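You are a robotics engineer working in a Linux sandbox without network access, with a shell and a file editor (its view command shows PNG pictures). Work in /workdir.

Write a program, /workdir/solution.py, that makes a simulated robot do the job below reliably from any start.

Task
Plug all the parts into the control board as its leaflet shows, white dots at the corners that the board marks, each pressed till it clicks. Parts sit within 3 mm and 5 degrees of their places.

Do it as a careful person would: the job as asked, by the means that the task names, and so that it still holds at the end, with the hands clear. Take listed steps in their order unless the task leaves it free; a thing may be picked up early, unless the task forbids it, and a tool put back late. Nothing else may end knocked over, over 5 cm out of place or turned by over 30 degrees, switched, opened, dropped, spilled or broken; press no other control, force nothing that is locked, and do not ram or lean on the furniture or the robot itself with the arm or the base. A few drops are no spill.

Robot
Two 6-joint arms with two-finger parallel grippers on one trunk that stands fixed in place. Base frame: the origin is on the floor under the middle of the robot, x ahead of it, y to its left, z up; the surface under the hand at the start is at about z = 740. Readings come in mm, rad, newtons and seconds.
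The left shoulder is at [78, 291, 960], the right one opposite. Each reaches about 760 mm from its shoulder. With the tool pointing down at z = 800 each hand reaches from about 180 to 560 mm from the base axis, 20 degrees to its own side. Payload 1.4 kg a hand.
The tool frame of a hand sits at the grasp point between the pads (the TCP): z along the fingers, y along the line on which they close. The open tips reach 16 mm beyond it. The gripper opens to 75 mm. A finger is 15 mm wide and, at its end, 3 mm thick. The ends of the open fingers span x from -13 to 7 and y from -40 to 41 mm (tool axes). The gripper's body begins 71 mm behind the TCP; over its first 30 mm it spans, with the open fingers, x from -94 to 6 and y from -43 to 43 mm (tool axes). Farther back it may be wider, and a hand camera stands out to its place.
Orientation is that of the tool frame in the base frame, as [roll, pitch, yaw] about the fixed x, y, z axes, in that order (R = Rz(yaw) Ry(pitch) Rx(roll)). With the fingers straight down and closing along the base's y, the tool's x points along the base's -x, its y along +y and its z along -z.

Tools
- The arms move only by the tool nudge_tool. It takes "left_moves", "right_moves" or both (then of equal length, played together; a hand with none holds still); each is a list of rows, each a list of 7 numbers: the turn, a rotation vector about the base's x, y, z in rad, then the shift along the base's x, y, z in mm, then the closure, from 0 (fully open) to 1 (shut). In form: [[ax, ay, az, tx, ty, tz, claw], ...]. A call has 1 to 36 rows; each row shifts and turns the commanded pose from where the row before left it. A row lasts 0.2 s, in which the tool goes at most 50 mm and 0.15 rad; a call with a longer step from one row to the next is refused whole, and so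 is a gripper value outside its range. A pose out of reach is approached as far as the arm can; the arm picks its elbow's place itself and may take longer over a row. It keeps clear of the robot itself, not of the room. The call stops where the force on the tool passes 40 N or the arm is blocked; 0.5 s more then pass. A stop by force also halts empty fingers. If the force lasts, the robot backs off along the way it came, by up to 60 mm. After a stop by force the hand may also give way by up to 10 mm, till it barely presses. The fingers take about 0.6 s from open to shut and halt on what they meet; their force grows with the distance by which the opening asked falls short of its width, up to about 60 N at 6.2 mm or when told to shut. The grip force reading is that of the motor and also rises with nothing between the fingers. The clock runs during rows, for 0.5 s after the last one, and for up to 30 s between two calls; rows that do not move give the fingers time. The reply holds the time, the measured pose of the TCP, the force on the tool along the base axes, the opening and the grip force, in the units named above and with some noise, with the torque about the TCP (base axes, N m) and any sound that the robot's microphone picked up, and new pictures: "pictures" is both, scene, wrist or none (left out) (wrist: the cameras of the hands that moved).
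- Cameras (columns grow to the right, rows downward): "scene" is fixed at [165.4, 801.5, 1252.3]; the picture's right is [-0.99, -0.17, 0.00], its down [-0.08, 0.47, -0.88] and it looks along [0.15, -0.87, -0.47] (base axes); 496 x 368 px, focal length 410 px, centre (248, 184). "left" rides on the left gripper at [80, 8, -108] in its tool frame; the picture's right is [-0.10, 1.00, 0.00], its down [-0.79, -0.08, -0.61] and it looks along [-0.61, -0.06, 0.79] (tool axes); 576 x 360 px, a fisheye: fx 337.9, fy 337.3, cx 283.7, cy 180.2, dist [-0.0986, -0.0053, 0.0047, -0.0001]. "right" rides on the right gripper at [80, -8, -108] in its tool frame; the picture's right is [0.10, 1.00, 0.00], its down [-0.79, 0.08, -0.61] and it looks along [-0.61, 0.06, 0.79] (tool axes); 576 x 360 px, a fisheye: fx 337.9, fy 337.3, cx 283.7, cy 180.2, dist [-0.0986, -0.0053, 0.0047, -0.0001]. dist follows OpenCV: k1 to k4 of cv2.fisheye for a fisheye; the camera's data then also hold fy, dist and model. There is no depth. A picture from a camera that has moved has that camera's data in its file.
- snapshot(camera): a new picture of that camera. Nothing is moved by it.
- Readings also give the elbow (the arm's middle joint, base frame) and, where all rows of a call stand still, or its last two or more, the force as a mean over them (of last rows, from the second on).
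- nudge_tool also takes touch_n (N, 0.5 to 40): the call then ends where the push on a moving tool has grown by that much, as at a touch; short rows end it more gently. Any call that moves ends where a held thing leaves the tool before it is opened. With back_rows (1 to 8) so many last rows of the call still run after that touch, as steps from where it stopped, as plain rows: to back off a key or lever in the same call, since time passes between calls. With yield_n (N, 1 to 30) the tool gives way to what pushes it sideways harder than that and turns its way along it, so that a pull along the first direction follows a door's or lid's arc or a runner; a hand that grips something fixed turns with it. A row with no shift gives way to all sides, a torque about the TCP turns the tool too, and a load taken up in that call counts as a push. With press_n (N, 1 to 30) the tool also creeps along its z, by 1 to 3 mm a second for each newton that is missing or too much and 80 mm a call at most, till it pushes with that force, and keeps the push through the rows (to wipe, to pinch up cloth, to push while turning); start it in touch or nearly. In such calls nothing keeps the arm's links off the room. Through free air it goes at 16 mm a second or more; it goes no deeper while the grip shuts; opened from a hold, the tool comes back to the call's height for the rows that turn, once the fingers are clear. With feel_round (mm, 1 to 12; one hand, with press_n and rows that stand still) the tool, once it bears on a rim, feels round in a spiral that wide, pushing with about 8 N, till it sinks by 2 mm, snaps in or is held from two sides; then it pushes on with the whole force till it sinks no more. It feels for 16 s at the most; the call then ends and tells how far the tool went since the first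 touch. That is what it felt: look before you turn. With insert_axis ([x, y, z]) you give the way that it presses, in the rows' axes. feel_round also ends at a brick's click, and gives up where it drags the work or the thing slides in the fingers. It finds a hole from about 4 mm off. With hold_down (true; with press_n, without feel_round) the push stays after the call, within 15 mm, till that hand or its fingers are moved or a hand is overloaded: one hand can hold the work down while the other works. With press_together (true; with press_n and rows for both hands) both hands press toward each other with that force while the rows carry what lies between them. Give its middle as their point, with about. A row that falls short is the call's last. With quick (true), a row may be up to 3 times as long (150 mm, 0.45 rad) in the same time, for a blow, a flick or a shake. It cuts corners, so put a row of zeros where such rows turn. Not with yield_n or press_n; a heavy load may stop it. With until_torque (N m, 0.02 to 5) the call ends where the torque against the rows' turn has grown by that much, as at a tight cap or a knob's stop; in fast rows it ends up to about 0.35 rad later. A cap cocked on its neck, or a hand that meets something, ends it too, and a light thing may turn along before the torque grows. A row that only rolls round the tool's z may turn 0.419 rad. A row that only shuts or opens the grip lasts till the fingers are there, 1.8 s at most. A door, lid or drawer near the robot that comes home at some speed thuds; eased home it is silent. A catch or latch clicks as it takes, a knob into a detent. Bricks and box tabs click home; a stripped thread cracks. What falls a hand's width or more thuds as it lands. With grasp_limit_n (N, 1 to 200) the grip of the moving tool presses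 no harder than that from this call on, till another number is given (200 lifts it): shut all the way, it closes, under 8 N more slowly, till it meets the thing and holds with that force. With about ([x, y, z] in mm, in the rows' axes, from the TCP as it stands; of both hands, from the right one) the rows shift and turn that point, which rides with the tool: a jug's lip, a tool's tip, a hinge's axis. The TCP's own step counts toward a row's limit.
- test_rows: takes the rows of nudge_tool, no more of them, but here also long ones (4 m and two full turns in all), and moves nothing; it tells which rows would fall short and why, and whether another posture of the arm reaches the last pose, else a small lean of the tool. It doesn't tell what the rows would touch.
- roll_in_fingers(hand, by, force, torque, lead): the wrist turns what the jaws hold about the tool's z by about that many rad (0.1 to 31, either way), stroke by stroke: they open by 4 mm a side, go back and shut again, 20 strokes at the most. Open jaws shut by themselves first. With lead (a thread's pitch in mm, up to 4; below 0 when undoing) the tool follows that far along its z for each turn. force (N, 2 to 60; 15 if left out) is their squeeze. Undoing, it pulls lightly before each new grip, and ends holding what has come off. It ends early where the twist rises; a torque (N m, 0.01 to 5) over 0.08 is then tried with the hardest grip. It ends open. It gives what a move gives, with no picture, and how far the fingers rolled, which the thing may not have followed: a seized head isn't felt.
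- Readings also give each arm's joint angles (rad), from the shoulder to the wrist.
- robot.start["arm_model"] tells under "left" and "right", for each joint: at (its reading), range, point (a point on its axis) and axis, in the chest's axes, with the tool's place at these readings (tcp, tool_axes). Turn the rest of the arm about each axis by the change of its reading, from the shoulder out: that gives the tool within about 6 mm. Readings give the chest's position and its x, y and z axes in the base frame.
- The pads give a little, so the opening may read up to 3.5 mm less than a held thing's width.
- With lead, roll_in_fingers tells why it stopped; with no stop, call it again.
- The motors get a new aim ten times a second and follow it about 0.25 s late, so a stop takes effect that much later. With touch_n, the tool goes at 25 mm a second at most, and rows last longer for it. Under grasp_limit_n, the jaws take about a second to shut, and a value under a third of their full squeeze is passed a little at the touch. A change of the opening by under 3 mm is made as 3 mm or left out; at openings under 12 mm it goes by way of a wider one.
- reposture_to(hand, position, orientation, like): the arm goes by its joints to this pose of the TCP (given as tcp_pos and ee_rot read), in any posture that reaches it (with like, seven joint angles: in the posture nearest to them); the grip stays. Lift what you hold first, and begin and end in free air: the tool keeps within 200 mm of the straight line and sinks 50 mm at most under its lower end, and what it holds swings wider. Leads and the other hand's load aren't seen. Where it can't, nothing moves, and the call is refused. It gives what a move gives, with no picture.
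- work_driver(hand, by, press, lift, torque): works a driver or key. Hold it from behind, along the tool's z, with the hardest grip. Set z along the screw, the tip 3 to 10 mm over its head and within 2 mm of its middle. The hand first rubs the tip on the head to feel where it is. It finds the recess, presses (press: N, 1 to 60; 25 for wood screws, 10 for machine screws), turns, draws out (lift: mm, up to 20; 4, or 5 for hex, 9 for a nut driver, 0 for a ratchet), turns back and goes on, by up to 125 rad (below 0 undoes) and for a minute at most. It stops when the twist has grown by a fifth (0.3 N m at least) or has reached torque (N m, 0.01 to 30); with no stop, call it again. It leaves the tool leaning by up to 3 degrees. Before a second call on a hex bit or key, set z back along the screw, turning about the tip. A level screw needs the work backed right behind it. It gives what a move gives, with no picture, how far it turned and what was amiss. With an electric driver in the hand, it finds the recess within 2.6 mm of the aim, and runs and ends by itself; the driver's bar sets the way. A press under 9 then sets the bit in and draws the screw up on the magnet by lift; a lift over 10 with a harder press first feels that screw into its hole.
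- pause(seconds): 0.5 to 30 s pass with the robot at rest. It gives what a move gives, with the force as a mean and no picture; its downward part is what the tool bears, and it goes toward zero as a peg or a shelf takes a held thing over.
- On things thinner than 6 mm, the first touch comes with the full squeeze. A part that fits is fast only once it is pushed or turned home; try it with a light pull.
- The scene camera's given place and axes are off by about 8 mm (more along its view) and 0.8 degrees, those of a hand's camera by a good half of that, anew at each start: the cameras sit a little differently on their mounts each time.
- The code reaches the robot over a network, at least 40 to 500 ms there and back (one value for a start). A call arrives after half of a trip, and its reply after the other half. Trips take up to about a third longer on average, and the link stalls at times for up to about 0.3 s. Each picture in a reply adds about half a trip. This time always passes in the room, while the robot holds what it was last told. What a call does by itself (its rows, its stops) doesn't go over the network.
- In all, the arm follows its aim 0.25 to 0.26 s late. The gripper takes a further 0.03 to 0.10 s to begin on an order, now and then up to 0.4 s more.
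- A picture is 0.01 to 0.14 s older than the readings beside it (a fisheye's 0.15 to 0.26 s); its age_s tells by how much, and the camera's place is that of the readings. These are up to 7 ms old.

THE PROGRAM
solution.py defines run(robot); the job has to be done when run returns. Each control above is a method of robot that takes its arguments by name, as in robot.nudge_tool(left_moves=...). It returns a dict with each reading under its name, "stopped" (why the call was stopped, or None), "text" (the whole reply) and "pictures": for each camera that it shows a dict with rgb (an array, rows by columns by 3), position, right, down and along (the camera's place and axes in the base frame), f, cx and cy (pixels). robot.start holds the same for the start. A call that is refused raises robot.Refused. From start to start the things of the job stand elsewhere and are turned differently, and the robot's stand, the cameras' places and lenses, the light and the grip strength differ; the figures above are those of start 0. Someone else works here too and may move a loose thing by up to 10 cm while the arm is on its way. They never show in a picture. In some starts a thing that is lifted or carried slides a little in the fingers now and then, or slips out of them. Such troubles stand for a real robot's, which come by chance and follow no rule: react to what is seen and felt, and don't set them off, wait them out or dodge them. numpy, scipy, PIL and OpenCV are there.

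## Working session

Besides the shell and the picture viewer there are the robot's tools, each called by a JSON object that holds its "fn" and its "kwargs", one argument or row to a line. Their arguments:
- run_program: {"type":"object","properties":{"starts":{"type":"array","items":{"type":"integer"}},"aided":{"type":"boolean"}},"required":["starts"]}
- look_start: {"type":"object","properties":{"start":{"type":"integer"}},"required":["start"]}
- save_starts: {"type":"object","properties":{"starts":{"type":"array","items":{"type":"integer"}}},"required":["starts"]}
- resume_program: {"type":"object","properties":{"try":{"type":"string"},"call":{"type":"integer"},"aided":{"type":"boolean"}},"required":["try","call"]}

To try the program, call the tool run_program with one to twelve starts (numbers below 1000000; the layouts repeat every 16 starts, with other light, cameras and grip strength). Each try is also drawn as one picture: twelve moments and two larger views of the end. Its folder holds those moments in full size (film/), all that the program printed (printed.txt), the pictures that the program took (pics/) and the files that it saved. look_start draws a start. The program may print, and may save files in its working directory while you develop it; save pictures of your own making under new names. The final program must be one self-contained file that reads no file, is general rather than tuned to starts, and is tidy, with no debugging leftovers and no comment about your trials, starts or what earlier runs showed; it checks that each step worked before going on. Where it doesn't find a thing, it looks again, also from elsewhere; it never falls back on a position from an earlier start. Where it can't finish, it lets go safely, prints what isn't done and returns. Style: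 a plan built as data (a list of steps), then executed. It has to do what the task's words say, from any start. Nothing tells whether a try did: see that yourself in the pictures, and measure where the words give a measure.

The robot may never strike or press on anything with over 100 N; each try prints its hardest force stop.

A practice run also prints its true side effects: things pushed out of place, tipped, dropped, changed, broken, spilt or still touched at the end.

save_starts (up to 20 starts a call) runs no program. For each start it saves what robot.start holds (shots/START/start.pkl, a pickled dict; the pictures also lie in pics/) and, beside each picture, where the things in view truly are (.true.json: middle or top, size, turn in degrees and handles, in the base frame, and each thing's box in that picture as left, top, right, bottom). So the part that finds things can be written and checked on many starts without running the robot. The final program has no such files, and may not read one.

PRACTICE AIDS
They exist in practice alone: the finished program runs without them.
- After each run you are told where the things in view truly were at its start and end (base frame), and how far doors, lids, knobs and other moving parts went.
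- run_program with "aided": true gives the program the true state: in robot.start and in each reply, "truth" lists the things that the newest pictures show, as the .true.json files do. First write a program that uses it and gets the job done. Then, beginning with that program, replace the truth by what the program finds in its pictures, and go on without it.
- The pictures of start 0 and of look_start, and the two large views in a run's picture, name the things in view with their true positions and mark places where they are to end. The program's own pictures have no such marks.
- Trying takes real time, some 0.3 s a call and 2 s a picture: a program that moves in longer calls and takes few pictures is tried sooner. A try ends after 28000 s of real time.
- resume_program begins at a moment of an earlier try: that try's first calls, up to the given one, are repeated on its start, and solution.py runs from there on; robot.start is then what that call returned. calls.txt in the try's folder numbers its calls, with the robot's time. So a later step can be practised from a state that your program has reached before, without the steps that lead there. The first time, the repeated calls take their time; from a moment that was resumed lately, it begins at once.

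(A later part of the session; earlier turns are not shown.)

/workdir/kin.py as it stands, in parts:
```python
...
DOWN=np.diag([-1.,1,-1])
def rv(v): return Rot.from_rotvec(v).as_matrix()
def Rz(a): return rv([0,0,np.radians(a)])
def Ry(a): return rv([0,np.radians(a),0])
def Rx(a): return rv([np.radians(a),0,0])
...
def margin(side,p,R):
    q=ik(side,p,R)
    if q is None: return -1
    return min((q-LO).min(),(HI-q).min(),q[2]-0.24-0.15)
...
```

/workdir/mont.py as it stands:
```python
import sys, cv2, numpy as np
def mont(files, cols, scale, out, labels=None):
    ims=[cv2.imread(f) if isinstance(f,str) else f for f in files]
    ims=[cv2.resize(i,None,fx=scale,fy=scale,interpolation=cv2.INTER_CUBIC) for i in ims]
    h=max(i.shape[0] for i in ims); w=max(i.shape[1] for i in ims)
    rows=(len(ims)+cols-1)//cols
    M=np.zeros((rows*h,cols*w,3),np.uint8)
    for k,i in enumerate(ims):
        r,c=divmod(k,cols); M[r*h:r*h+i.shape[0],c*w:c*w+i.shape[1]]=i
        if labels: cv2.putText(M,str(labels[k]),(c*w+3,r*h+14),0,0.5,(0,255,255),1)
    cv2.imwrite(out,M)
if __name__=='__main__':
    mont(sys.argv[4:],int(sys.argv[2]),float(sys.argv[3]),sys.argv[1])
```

```bash
cd /workdir
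sed -n '1,/^if __name__/p' kin.py | head -n -1 > base0.py; cat >> base0.py <<'E'
import pickle,time
class Arm:
    def __init__(s,robot,side,log):
        s.r=robot; s.side=side; s.sg=1 if side=='left' else -1; s.last=robot.start; s.claw=0.0; s.log=log
        s.p,s.R=s.meas()
    def meas(s):
        return np.array(s.last[s.side+'_tcp_pos']),Rot.from_euler('xyz',s.last[s.side+'_ee_rot']).as_matrix()
    def rows(s,rows,**k):
        s.last=s.r.nudge_tool(**{s.side+'_moves':[[float(x) for x in r] for r in rows]},**k)
        for r in rows: s.p=s.p+r[3:6]; s.R=rv(r[:3])@s.R
        s.log.append(dict(side=s.side,cp=s.p,cR=s.R,rows=rows,k=k,r=s.last))
        for key in s.last:
            if 'reach' in key or 'short' in key: print('!!',key,s.last[key])
        if s.last['stopped']: print('stopped',s.last['stopped'])
        return s.last
    def path(s,p,R,step=40):
        d=np.array(p)-s.p; w=Rot.from_matrix(R@s.R.T).as_rotvec()
        n=int(max(1,np.ceil(np.linalg.norm(d)/step),np.ceil(np.linalg.norm(w)/0.14)))
        return n,d/n,w/n
    def ok(s,p,R):
        n,d,w=s.path(p,R)
        return n<33 and all(margin(s.sg,s.p+d*i,rv(w*i)@s.R)>0.06 for i in range(1,n+1))
    def go(s,p,R,step=40,still=2,**k):
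        n,d,w=s.path(p,R,step)
        return s.rows([list(w)+list(d)+[s.claw]]*n+[[0]*6+[s.claw]]*still,**k)
E
cat base0.py > solution.py; cat >> solution.py <<'E'
def run(robot):
    log=[]; rng=np.random.default_rng(1)
    L=Arm(robot,'left',log); R=Arm(robot,'right',log)
    B=np.array([415,30,757.])
    parts=[t['centre'] for t in robot.start['truth'] if 't-shirt' not in t['name']]
    for A in (L,R):
        home=(A.p.copy(),A.R.copy())
        if A is L: home=(np.array([290,400,980.]),A.R.copy())
        tg=[B+[rng.uniform(-60,60),rng.uniform(-30,110)*A.sg,0] for i in range(26)]
        tg+=[B+[rng.uniform(-150,100),rng.uniform(130,260)*A.sg,0] for i in range(10)]
        tg+=[np.array(p) for p in parts if (p[1]>0)==(A.sg>0) for i in range(3)]
        for i,t in enumerate(tg):
            for tr in range(300):
                Rt=Rz(rng.uniform(-100,100))@Ry(-rng.uniform(-25,35))@Rx(rng.uniform(-15,15))@DOWN
                d=rng.uniform(150,260) if i<36 else rng.uniform(130,170)
                a=rng.uniform(0.22,0.6)
                cam=t-Rt@[-np.sin(a),0,np.cos(a)]*d; p=cam-Rt@[80,0,-108]
                low=min((p+Rt@v)[2] for v in ([0,40,16],[0,-40,16],[-94,50,-71],[-94,-50,-71],[95,0,-95]))
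                pts=np.array([p+Rt@v for v in ([0,0,16],[-94,0,-71],[95,0,-95])])
                if low>800 and pts[:,0].max()<640 and pts[:,1].max()<340 and pts[:,1].min()>-300 and pts[:,0].min()>200 and margin(A.sg,p,Rt)>0.1:
                    up=A.p+[0,0,max(0,850-A.p[2])]
                    if A.ok(p,Rt):
                        n,dd,w=A.path(p,Rt)
                        if min((A.p+dd*j+rv(w*j)@A.R@v)[2] for j in range(n) for v in ([0,40,16],[0,-40,16],[-94,50,-71],[-94,-50,-71],[95,0,-95]))>795: break
            else:
                print('skip',i); continue
            A.go(p,Rt,still=3,pictures='wrist')
        A.go(A.p+[0,0,60],A.R); A.go(*home)
    pickle.dump(log,open('log.pkl','wb'))
E
```

```text
(no output)
```

{"fn": "run_program", "kwargs": {
  "starts": [0],
  "aided": true
}}

```text
start 0: the program ran to its end; ended at 298 s after 103 calls; force stops 0; side effects: none; picture: runs/004_start0/film.png
truly, at the start (base frame, mm): processor module middle [542.0, -42.0, 758.0], turned -153.0 degrees; regulator module middle [432.0, 302.0, 757.0], turned 69.0 degrees; receiver module middle [552.0, 13.0, 758.0], turned 73.0 degrees; motor driver middle [213.0, 316.0, 751.0], turned -63.0 degrees; motor driver middle [529.0, 158.0, 756.0], turned 105.0 degrees; plug-in relay middle [539.0, 91.0, 756.0], turned -37.0 degrees; plug-in relay middle [562.0, 185.0, 756.0], turned 86.0 degrees; green blade fuse middle [401.0, -216.0, 752.0], turned 18.0 degrees; orange blade fuse middle [520.0, -98.0, 752.0], turned -84.0 degrees; red blade fuse middle [484.0, -124.0, 752.0], turned 82.0 degrees; two-way terminal block middle [354.0, -209.0, 755.0], turned 10.0 degrees; two-way terminal block middle [510.0, -253.0, 755.0], turned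 164.0 degrees; three-way terminal block middle [288.0, -9.0, 755.0], turned -9.0 degrees; four-way terminal block middle [553.0, -90.0, 755.0], turned -54.0 degrees; speed knob middle [225.0, 193.0, 752.0], turned -56.0 degrees; folded club t-shirt middle [380.0, -418.0, 771.0], turned -89.0 degrees
truly, at the end (base frame, mm): processor module middle [542.0, -42.0, 758.0], turned -153.0 degrees; regulator module middle [432.0, 302.0, 757.0], turned 69.0 degrees; receiver module middle [552.0, 13.0, 758.0], turned 73.0 degrees; motor driver middle [213.0, 316.0, 751.0], turned -63.0 degrees; motor driver middle [529.0, 158.0, 756.0], turned 105.0 degrees; plug-in relay middle [539.0, 91.0, 756.0], turned -37.0 degrees; plug-in relay middle [562.0, 185.0, 756.0], turned 86.0 degrees; green blade fuse middle [401.0, -216.0, 752.0], turned 18.0 degrees; orange blade fuse middle [520.0, -99.0, 752.0], turned -84.0 degrees; red blade fuse middle [484.0, -124.0, 752.0], turned 82.0 degrees; two-way terminal block middle [354.0, -209.0, 755.0], turned 10.0 degrees; three-way terminal block middle [288.0, -9.0, 755.0], turned -9.0 degrees; speed knob middle [225.0, 193.0, 752.0], turned -56.0 degrees; folded club t-shirt middle [380.0, -418.0, 771.0], turned -89.0 degrees; flux jar middle [295.0, 415.0, 765.0], turned -90.0 degrees; swab tube middle [395.0, 420.0, 778.0], turned -90.0 degrees
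skip 38
skip 42
skip 43
skip 44
skip 46
skip 54
skip 55
skip 56
skip 40
skip 42
skip 43
skip 45
skip 47
skip 49
skip 52
skip 53
skip 54
skip 55
```

```bash
cd /workdir; cat > geo.py <<'E'
import numpy as np, cv2, pickle
from kin import *
np.set_printoptions(precision=2,suppress=True,linewidth=170)
K=np.array([337.9,337.3]);C0=np.array([283.7,180.2]);D=[-0.0986,-0.0053,0.0047,-0.0001]
def proj(X):
    r=np.hypot(X[...,0],X[...,1])+1e-12; t=np.arctan2(r,X[...,2]); t2=t*t
    td=t*(1+t2*(D[0]+t2*(D[1]+t2*(D[2]+t2*D[3]))))
    return X[...,:2]*(td/r)[...,None]*K+C0
_t=np.linspace(0,1.45,3000);_td=_t*(1+_t**2*(D[0]+_t**2*(D[1]+_t**2*(D[2]+_t**2*D[3]))))
def rays(uv):
    m=(np.asarray(uv,float)-C0)/K; td=np.linalg.norm(m,axis=-1)+1e-12; t=np.interp(td,_td,_t)
    return np.concatenate([m*(np.sin(t)/td)[...,None],np.cos(t)[...,None]],-1)
def cam(p):
    R=np.array([p['right'],p['down'],p['along']]).T; u,_,v=np.linalg.svd(R)
    return u@v,np.array(p['position'],float)
def views(run):
    return [e for e in pickle.load(open(f'runs/{run}/log.pkl','rb')) if e['r']['pictures']]
def ortho(rgb,R,c,x0,x1,y0,y1,z,s):
    X,Y=np.meshgrid(np.arange(x1,x0,-1/s),np.arange(y1,y0,-1/s),indexing='ij')
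    uv=proj((np.stack([X,Y,np.full_like(X,z)],-1)-c)@R).astype(np.float32)
    return cv2.remap(rgb,uv[...,0],uv[...,1],cv2.INTER_CUBIC)
E
python3 - <<'E'
from geo import *
import mont
V=views('004_start0'); print(len(V))
ims=[]
for i in list(range(0,24,3))+list(range(50,74,3)):
    e=V[i]; p=e['r']['pictures'][e['side']]; R,c=cam(p)
    ims.append(ortho(p['rgb'],R,c,300,530,-120,180,757,1.6)[...,::-1])
mont.mont(ims,4,1,'v/a.png',list(range(0,24,3))+list(range(50,74,3)))
E
```

```text
99
```

View /workdir/v/a.png

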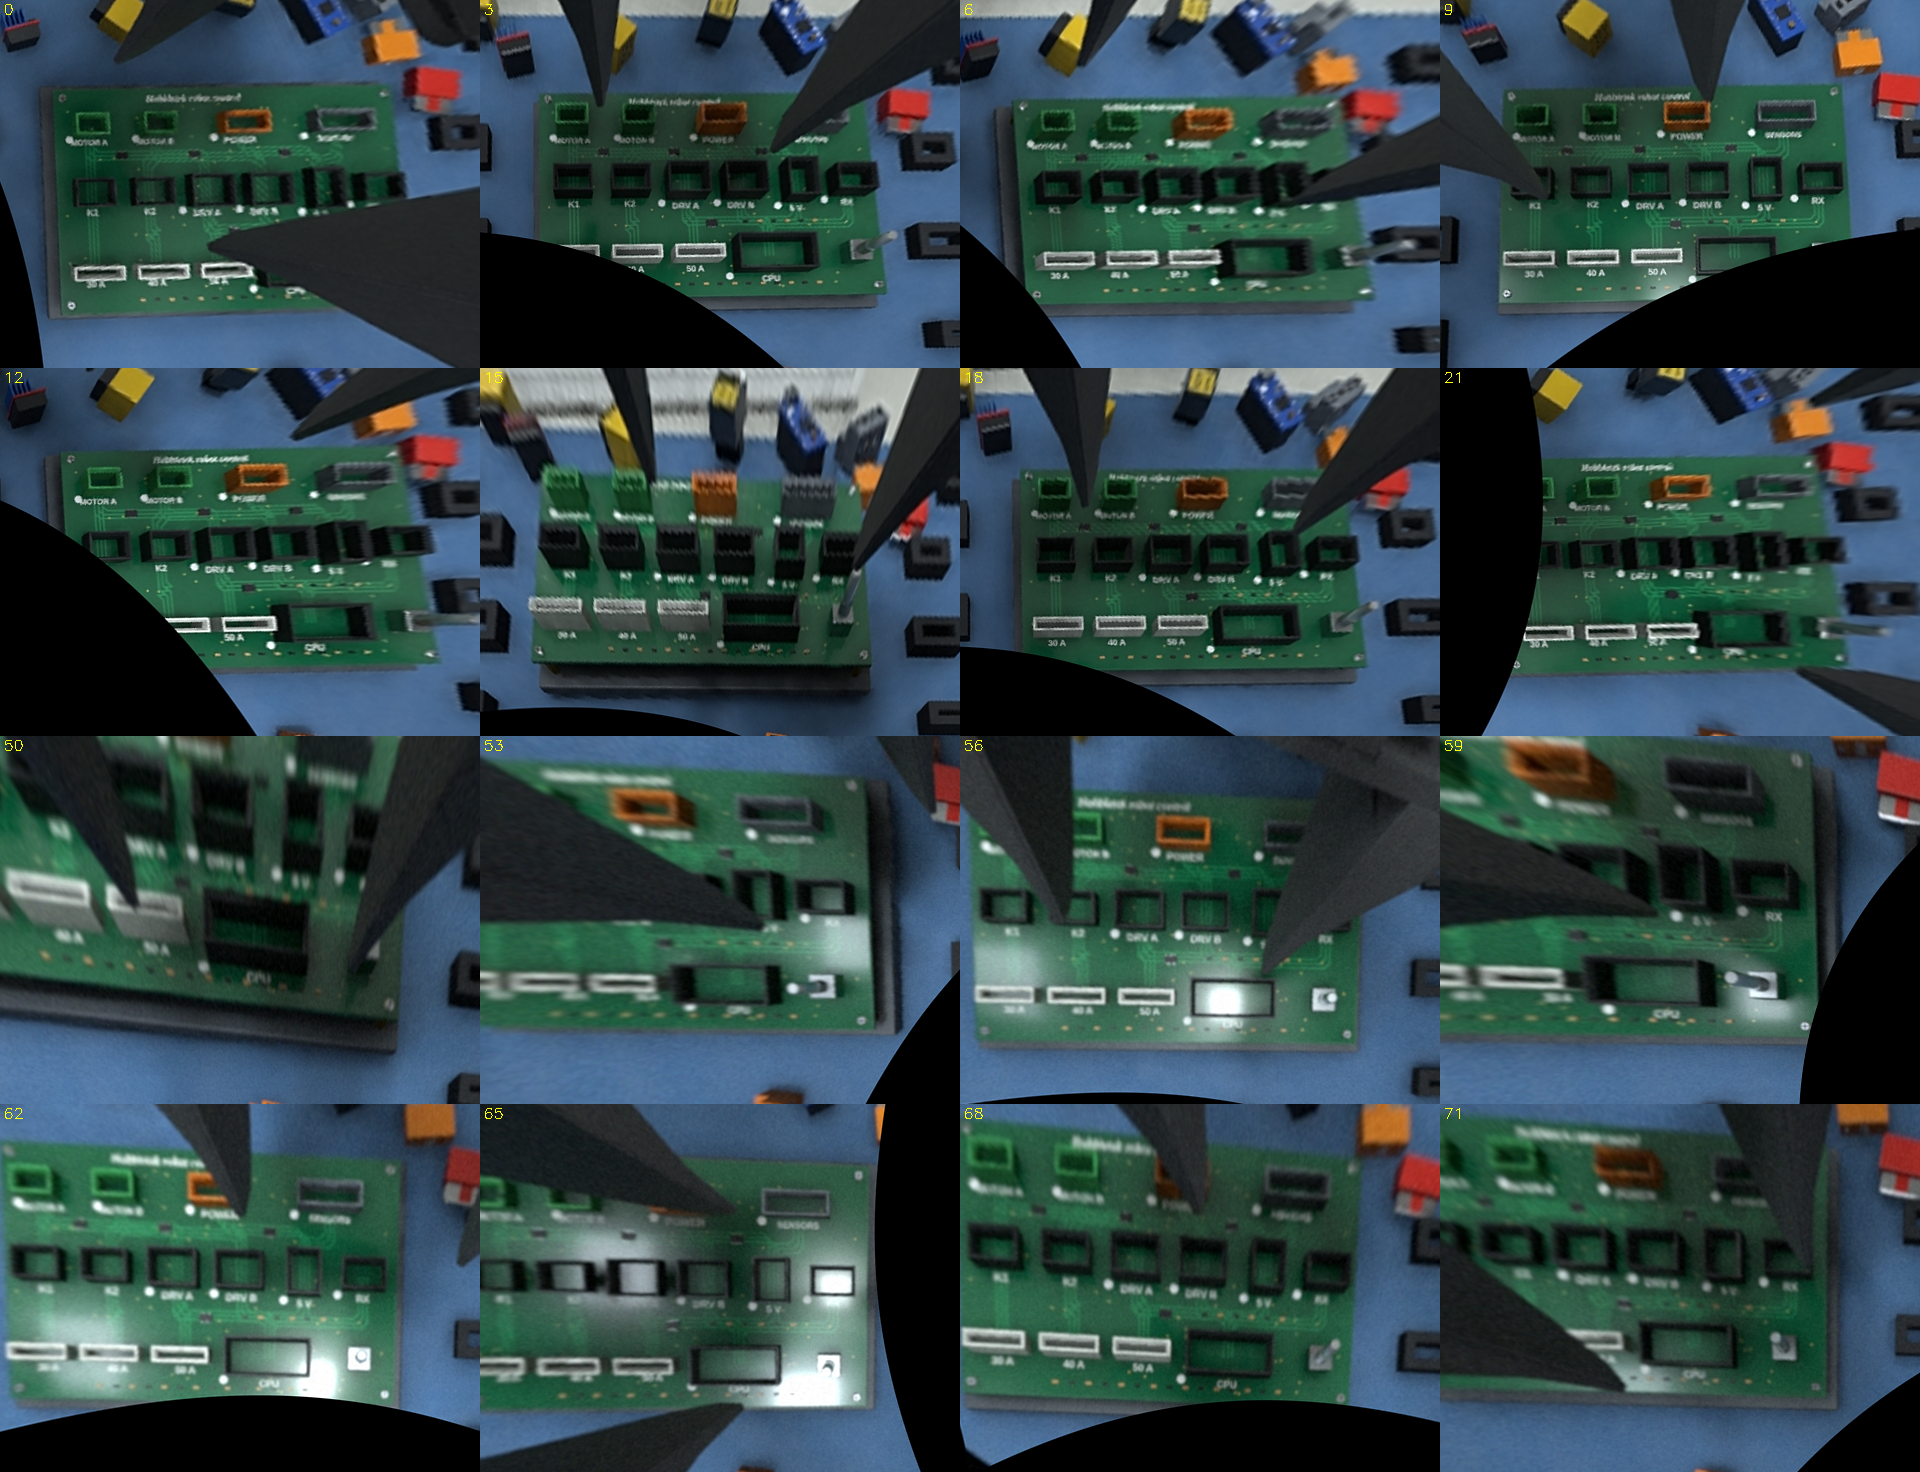

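```bash
cd /workdir; cat > ba1.py <<'E'
from geo import *
from scipy.optimize import least_squares
from scipy.sparse import lil_matrix
import mont
V=views('004_start0')
P=[e['r']['pictures'][e['side']] for e in V]
cams=[list(cam(p)) for p in P]
def fmask(side):
    S=np.array([p['rgb'].max(2) for p,e in zip(P,V) if e['side']==side]); m=(np.percentile(S,85,axis=0)<88).astype(np.uint8)
    return cv2.dilate(cv2.morphologyEx(m,cv2.MORPH_OPEN,np.ones((3,3))),np.ones((9,9)))
FM={s:fmask(s) for s in('left','right')}
Z=763.;s=2.;X0,X1,Y0,Y1=290,540,-140,200
def hp(i):
    g=P[i]['rgb'].astype(np.float32).min(2); R,c=cams[i]
    o=ortho(g,R,c,X0,X1,Y0,Y1,Z,s); m=ortho((1-FM[V[i]['side']]).astype(np.float32),R,c,X0,X1,Y0,Y1,Z,s)>0.9
    m=cv2.erode(m.astype(np.uint8),np.ones((7,7)))
    h=cv2.GaussianBlur(o,(0,0),1.5)-cv2.GaussianBlur(cv2.morphologyEx(o,cv2.MORPH_OPEN,np.ones((17,17))),(0,0),1.5)
    return np.clip(h,0,80)*m,m
def w(u,v): return np.array([X1-v/s,Y1-u/s,Z])
T,Tm=hp(18)
cv2.imwrite('v/t.png',T*3)
Tz=T-cv2.GaussianBlur(T,(0,0),12)
pickle.dump((FM,),open('fm.pkl','wb'))
mont.mont([ortho(P[18]['rgb'],*cams[18],X0,X1,Y0,Y1,Z,s)[...,::-1],cv2.cvtColor(np.uint8(T*3),8)],2,1.4,'v/a.png')
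E
python3 ba1.py
```

```text
[ WARN:0@1.018] global loadsave.cpp:1063 imwrite_ Unsupported depth image for selected encoder is fallbacked to CV_8U.
```

View /workdir/v/a.png

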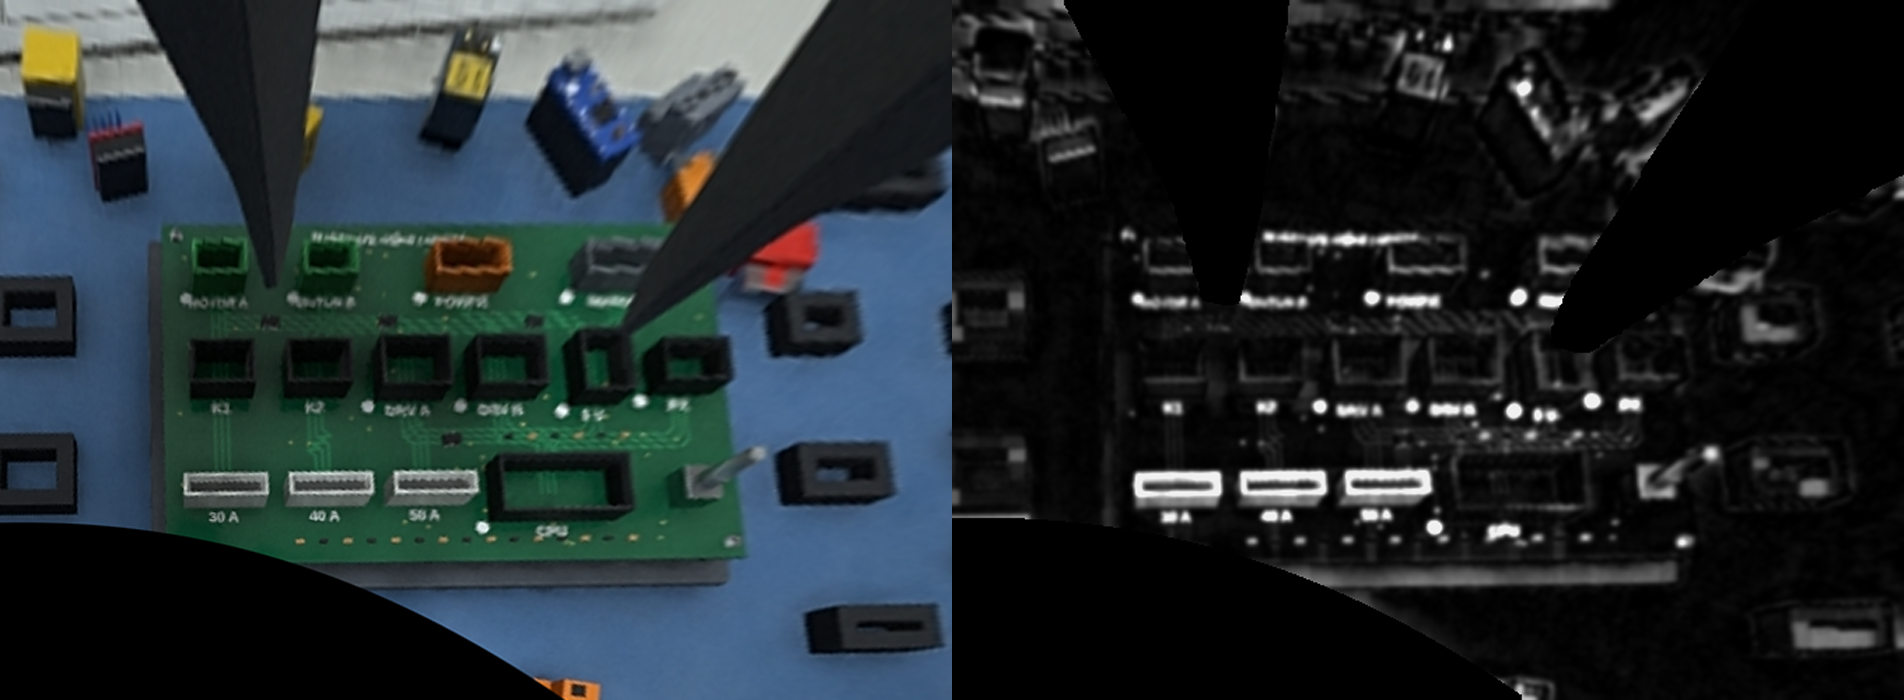

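```bash
cd /workdir; sed -i '/^cv2.imwrite/d;/^mont.mont/d' ba1.py; cat >> ba1.py <<'E'
F=np.array([(186,298),(293,298),(420,298),(567,297),(368,407),(461,406),(562,411),(640,401),(483,527),(220,408),(315,408),(408,411),(501,410),(593,415),(679,404),(224,517),(324,516),(424,515),(552,531),(462,301),(220,302),(326,302),(350,240),(400,240)])/1.4
PT=np.array([w(*f) for f in F])
def tmpl(h,k,r=11):
    u=(Y1-PT[k,1])*s; v=(X1-PT[k,0])*s
    return cv2.getRectSubPix(h,(2*r+1,2*r+1),(float(u),float(v)))
def solve(i,X,uv,sig=(0.1,30)):
    R0,c0=cam(P[i]); R,c=cams[i]
    def f(x):
        Rn=rv(x[:3])@R0
        return np.r_[(proj((X-c0-x[3:])@Rn)-uv).ravel(),x[:3]/sig[0],x[3:]/sig[1]]
    r=least_squares(f,np.r_[Rot.from_matrix(R@R0.T).as_rotvec(),c-c0],loss='soft_l1',f_scale=0.7,x_scale=[.01]*3+[1]*3)
    cams[i]=[rv(r.x[:3])@R0,c0+r.x[3:]]; return np.abs(r.fun[:-6]).reshape(-1,2).max(1)
good=[]
TT=cv2.GaussianBlur(T,(0,0),3)-cv2.GaussianBlur(T,(0,0),12); TT=TT[160:400,115:530]
for i in range(len(V)):
    h,m=hp(i); h=cv2.GaussianBlur(h,(0,0),3)-cv2.GaussianBlur(h,(0,0),12); best=(-1,)
    h2=cv2.resize(h,None,fx=.5,fy=.5,interpolation=3);T2=cv2.resize(TT,None,fx=.5,fy=.5,interpolation=3)
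    for a in range(-8,9,2):
      for sx in(.88,.94,1,1.06,1.12):
       for sy in (.94,1,1.06):
        M=np.vstack([cv2.getRotationMatrix2D((170,125),a,1),[0,0,1]])@np.array([[sy,0,170*(1-sy)],[0,sx,125*(1-sx)],[0,0,1]])
        r=cv2.matchTemplate(cv2.warpAffine(h2,M[:2],h2.shape[::-1]),T2,cv2.TM_CCORR)/np.sum(T2**2)
        _,v,_,l=cv2.minMaxLoc(r)
        if v>best[0]: best=(v,M,l)
    v,M,l=best
    if v<0.25: continue
    q=((F-[115,160])/2+l); q=(np.c_[q,np.ones(len(q))]@np.linalg.inv(M).T)[:,:2]*2
    X=np.array([w(*f) for f in q]); R,c=cams[i]; uv=proj((X-c)@R)
    ok=(uv>0).all(1)&(uv<[576,360]).all(1)
    if ok.sum()>=8: solve(i,PT[ok],uv[ok]); good.append(i)
print(len(good))
TP=[tmpl(T,k) for k in range(len(PT))]
for it in range(5):
    obs=[];acc=[[] for k in PT]; rad=[12,6,4,3,3][it]
    for i in good:
        h,m=hp(i); R,c=cams[i]; o=[]
        for k in range(len(PT)):
            if tmpl(m.astype(np.float32),k,12).min()<1: continue
            r=cv2.matchTemplate(tmpl(h,k,11+rad),TP[k],cv2.TM_CCOEFF_NORMED); _,v,_,(a,b)=cv2.minMaxLoc(r)
            if v<(0.6 if it<2 else 0.8) or not(0<a<2*rad and 0<b<2*rad): continue
            da=(r[b,a-1]-r[b,a+1])/(2*(r[b,a-1]+r[b,a+1]-2*v)); db=(r[b-1,a]-r[b+1,a])/(2*(r[b-1,a]+r[b+1,a]-2*v))
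            X=PT[k]-np.array([b+db-rad,a+da-rad,0])/s
            o.append((k,proj((X-c)@R)))
            if it>=2 and abs(a-rad)+abs(b-rad)<2: acc[k].append(tmpl(h,k))
        if len(o)>=7:
            e=solve(i,PT[[k for k,_ in o]],np.array([u for _,u in o]))
            o=[x for x,ee in zip(o,e) if ee<(3 if it<2 else 1.2)]
            if len(o)>=7: obs+=[(i,k,u) for k,u in o]
    I=sorted({o[0] for o in obs}); idx={i:n for n,i in enumerate(I)}
    oi=np.array([idx[o[0]] for o in obs]);ok=np.array([o[1] for o in obs]);ou=np.array([o[2] for o in obs])
    R0=np.array([cams[i][0] for i in I]);c0=np.array([cams[i][1] for i in I]);n=len(I)
    def f(x):
        a=x[:6*n].reshape(n,6); X=PT+np.c_[x[6*n:].reshape(-1,2),np.zeros(len(PT))]
        Rn=Rot.from_rotvec(a[:,:3]*.01).as_matrix()@R0
        return np.r_[(proj(np.einsum('ni,nij->nj',X[ok]-(c0+a[:,3:])[oi],Rn[oi]))-ou).ravel(),x*.02]
    S=lil_matrix((2*len(obs)+6*n+2*len(PT),6*n+2*len(PT)))
    for j in range(len(obs)): S[2*j:2*j+2,6*oi[j]:6*oi[j]+6]=1; S[2*j:2*j+2,6*n+2*ok[j]:6*n+2*ok[j]+2]=1
    for j in range(S.shape[1]): S[2*len(obs)+j,j]=1
    r=least_squares(f,np.zeros(S.shape[1]),jac_sparsity=S,loss='soft_l1',f_scale=0.5,max_nfev=30)
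    a=r.x[:6*n].reshape(n,6); PT=PT+np.c_[r.x[6*n:].reshape(-1,2),np.zeros(len(PT))]
    for j,i in enumerate(I): cams[i]=[rv(a[j,:3]*.01)@R0[j],c0[j]+a[j,3:]]
    print(it,n,len(obs),np.sqrt(np.mean(r.fun[:2*len(obs)]**2)))
    if it>=2: TP=[np.mean(a,0) if len(a)>3 else t for a,t in zip(acc,TP)]
    else: h,_=hp(18); TP=[tmpl(h,k) for k in range(len(PT))]
print(PT[:9]); cnt=np.bincount(oi)
pickle.dump((cams,[i for i,c in zip(I,cnt) if c>=9],PT),open('ba1.pkl','wb'))
E
time python3 ba1.py; cat > sweep.py <<'E'
from geo import *
import mont
V=views('004_start0'); P=[e['r']['pictures'][e['side']] for e in V]
cams,I,PT=pickle.load(open('ba1.pkl','rb')); FM,=pickle.load(open('fm.pkl','rb'))
def med(I,x0,x1,y0,y1,z,s,cams=cams):
    S=[]
    for i in I:
        o=ortho(P[i]['rgb'],*cams[i],x0,x1,y0,y1,z,s).astype(np.float32)
        m=ortho((1-FM[V[i]['side']]).astype(np.float32),*cams[i],x0,x1,y0,y1,z,s)>0.9
        o[~m]=np.nan; S.append(o)
    return np.nan_to_num(np.nanmedian(S,0)).astype(np.uint8)[...,::-1].copy()
def grid(im,x1,y1,s,st=10):
    im=im.copy()
    for x in range(int(x1//st*st),int(x1-im.shape[0]/s),-st):
        v=int(round((x1-x)*s)); im[v,::6]=(255,255,255); cv2.putText(im,str(x),(0,v-1),0,0.4,(0,255,255))
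    for y in range(int(y1//st*st),int(y1-im.shape[1]/s),-st):
        u=int(round((y1-y)*s)); im[::6,u]=(255,255,255); cv2.putText(im,str(y),(u+1,10),0,0.4,(0,255,255))
    return im
if __name__=='__main__':
    J=[i for i in I if V[i]['side']=='left']; print(len(J),len(I))
    cv2.imwrite('v/a.png',grid(med(J,330,500,-110,160,763,7),500,160,7))
E
python3 sweep.py 2>/dev/null
```

```text
49
0 35 547 0.3563104614193902
1 33 512 0.27024333269139045
2 32 485 0.1714973040322075
3 31 480 0.13582700096594336
4 32 492 0.15327320426508928
[[444.07 129.58 763.  ]
 [444.16  92.81 763.  ]
 [444.21  45.5  763.  ]
 [444.52  -7.37 763.  ]
 [402.24  66.13 763.  ]
 [402.79  33.25 763.  ]
 [400.5   -2.74 763.  ]
 [404.18 -30.8  763.  ]
 [358.02  28.38 763.  ]]
real	0m53.746s
user	0m51.495s
sys	0m3.510s
bash:  1229 Killed                     python3 sweep.py 2> /dev/null
```

View /workdir/v/a.png

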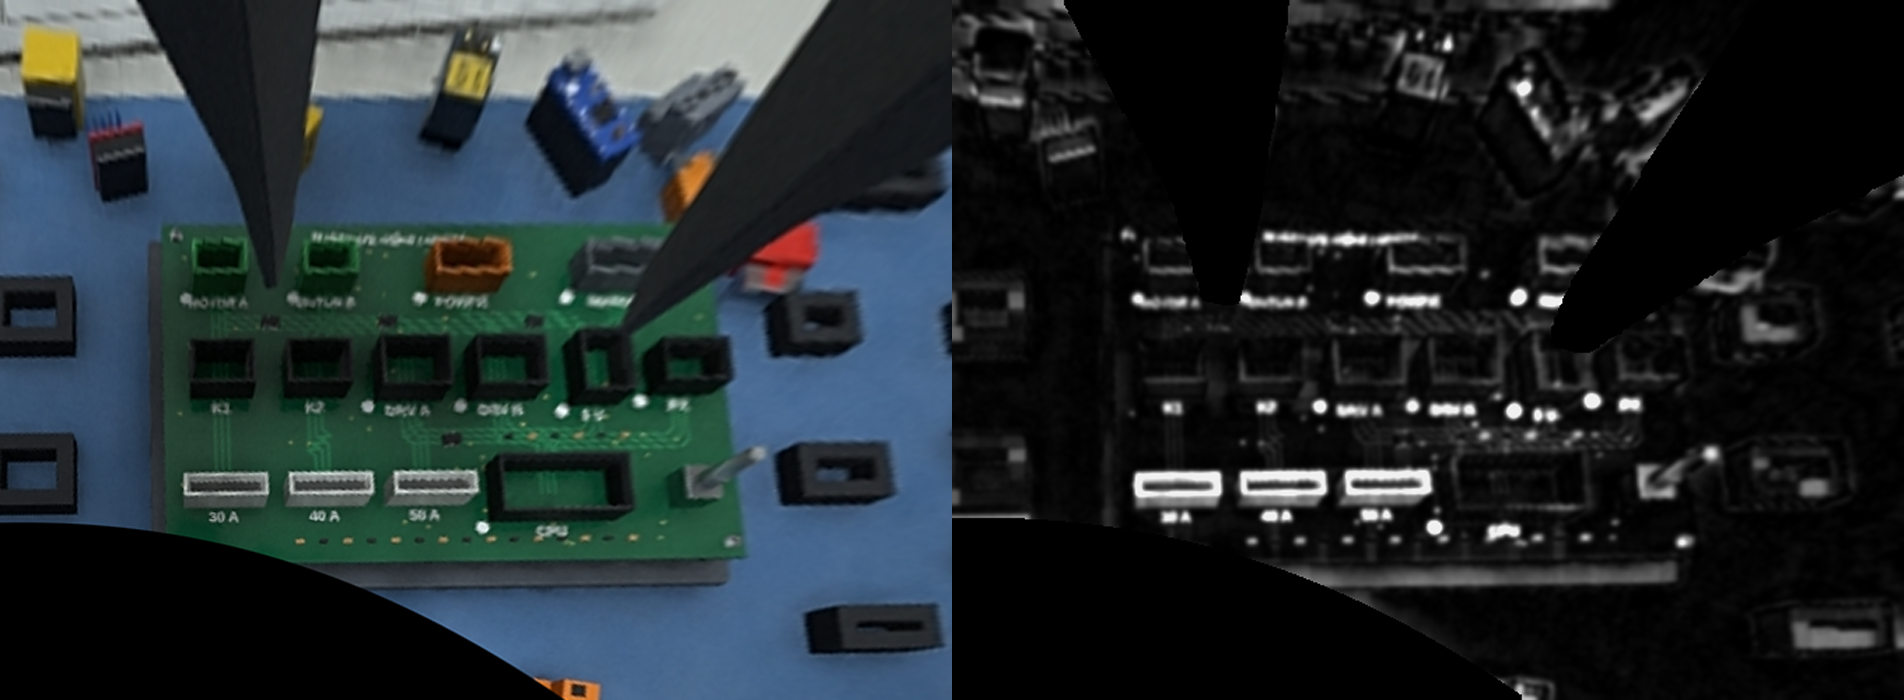

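```bash
cd /workdir; python3 - <<'E'
s=open('sweep.py').read()
a=s.index('    S=[]');b=s.index('def grid')
s=s[:a]+'''    S=[];N=0
    for i in I:
        im=np.dstack([np.minimum(P[i]['rgb'],254),255*(1-FM[V[i]['side']])]).astype(np.uint8)
        o=ortho(im,*cams[i],x0,x1,y0,y1,z,s); m=o[...,3]>240; o=o[...,:3].copy()
        o[~m]=255; S.append(o); N=N+m
    S=np.stack(S,-1); S.sort(-1)
    return np.take_along_axis(S,np.broadcast_to((N//2)[...,None,None],S.shape[:3]+(1,)),-1)[...,::-1,0].copy()
'''+s[b:]
open('sweep.py','w').write(s)
E
python3 sweep.py
```

```text
31 31
```

View /workdir/v/a.png

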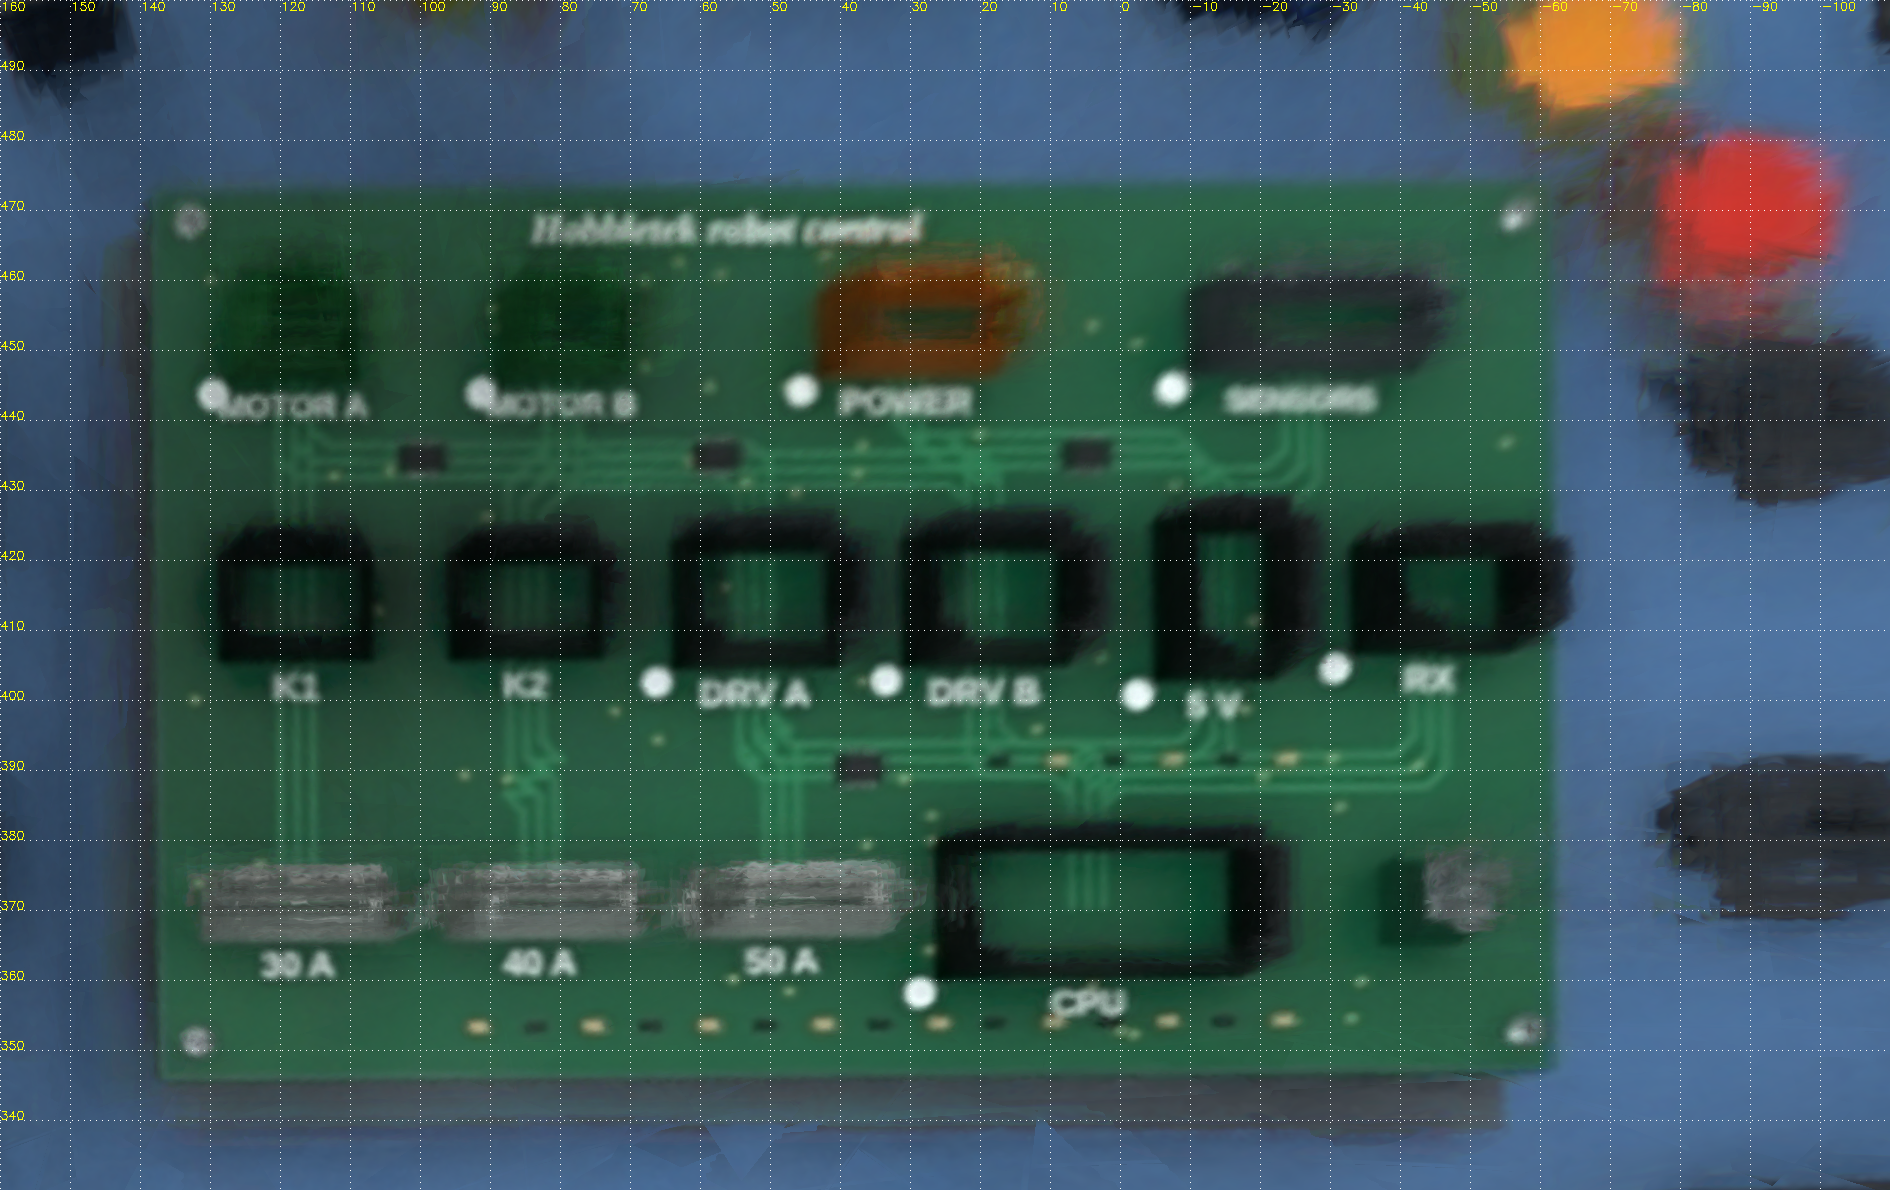

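```bash
cd /workdir; cat > s2.py <<'E'
from sweep import *
a=np.arctan2(444.52-444.07,129.58+7.37)
Q=Rz(-np.degrees(a)); k=220/199.5; o=np.array([409.9,38.0,763])
C=[[Q@R,k*Q@(c-o)] for R,c in cams]
print((k*(PT-o)@Q.T)[:9])
pickle.dump((C,I),open('ba2.pkl','wb'))
ims=[]
for z in (5,7,8,9,10): ims.append(grid(med(I,-55,60,-105,-20,z,4.4,C),60,-20,4.4))
for z in (5,7,8,9,10): ims.append(grid(med(I,-55,60,25,110,z,4.4,C),60,110,4.4))
for z in (-4,-6,-8,-10,-13): ims.append(grid(med(I,-85,30,100,185,z,4.4,C),30,185,4.4))
mont.mont(ims,5,1,'v/a.png')
E
python3 s2.py
```

```text
[[ 38.01 100.87   0.  ]
 [ 37.98  60.32   0.  ]
 [ 37.86   8.14   0.  ]
 [ 38.02 -50.15   0.  ]
 [ -8.35  31.04   0.  ]
 [ -7.86  -5.21   0.  ]
 [-10.51 -44.89   0.  ]
 [ -6.56 -75.85   0.  ]
 [-57.24 -10.42   0.  ]]
```

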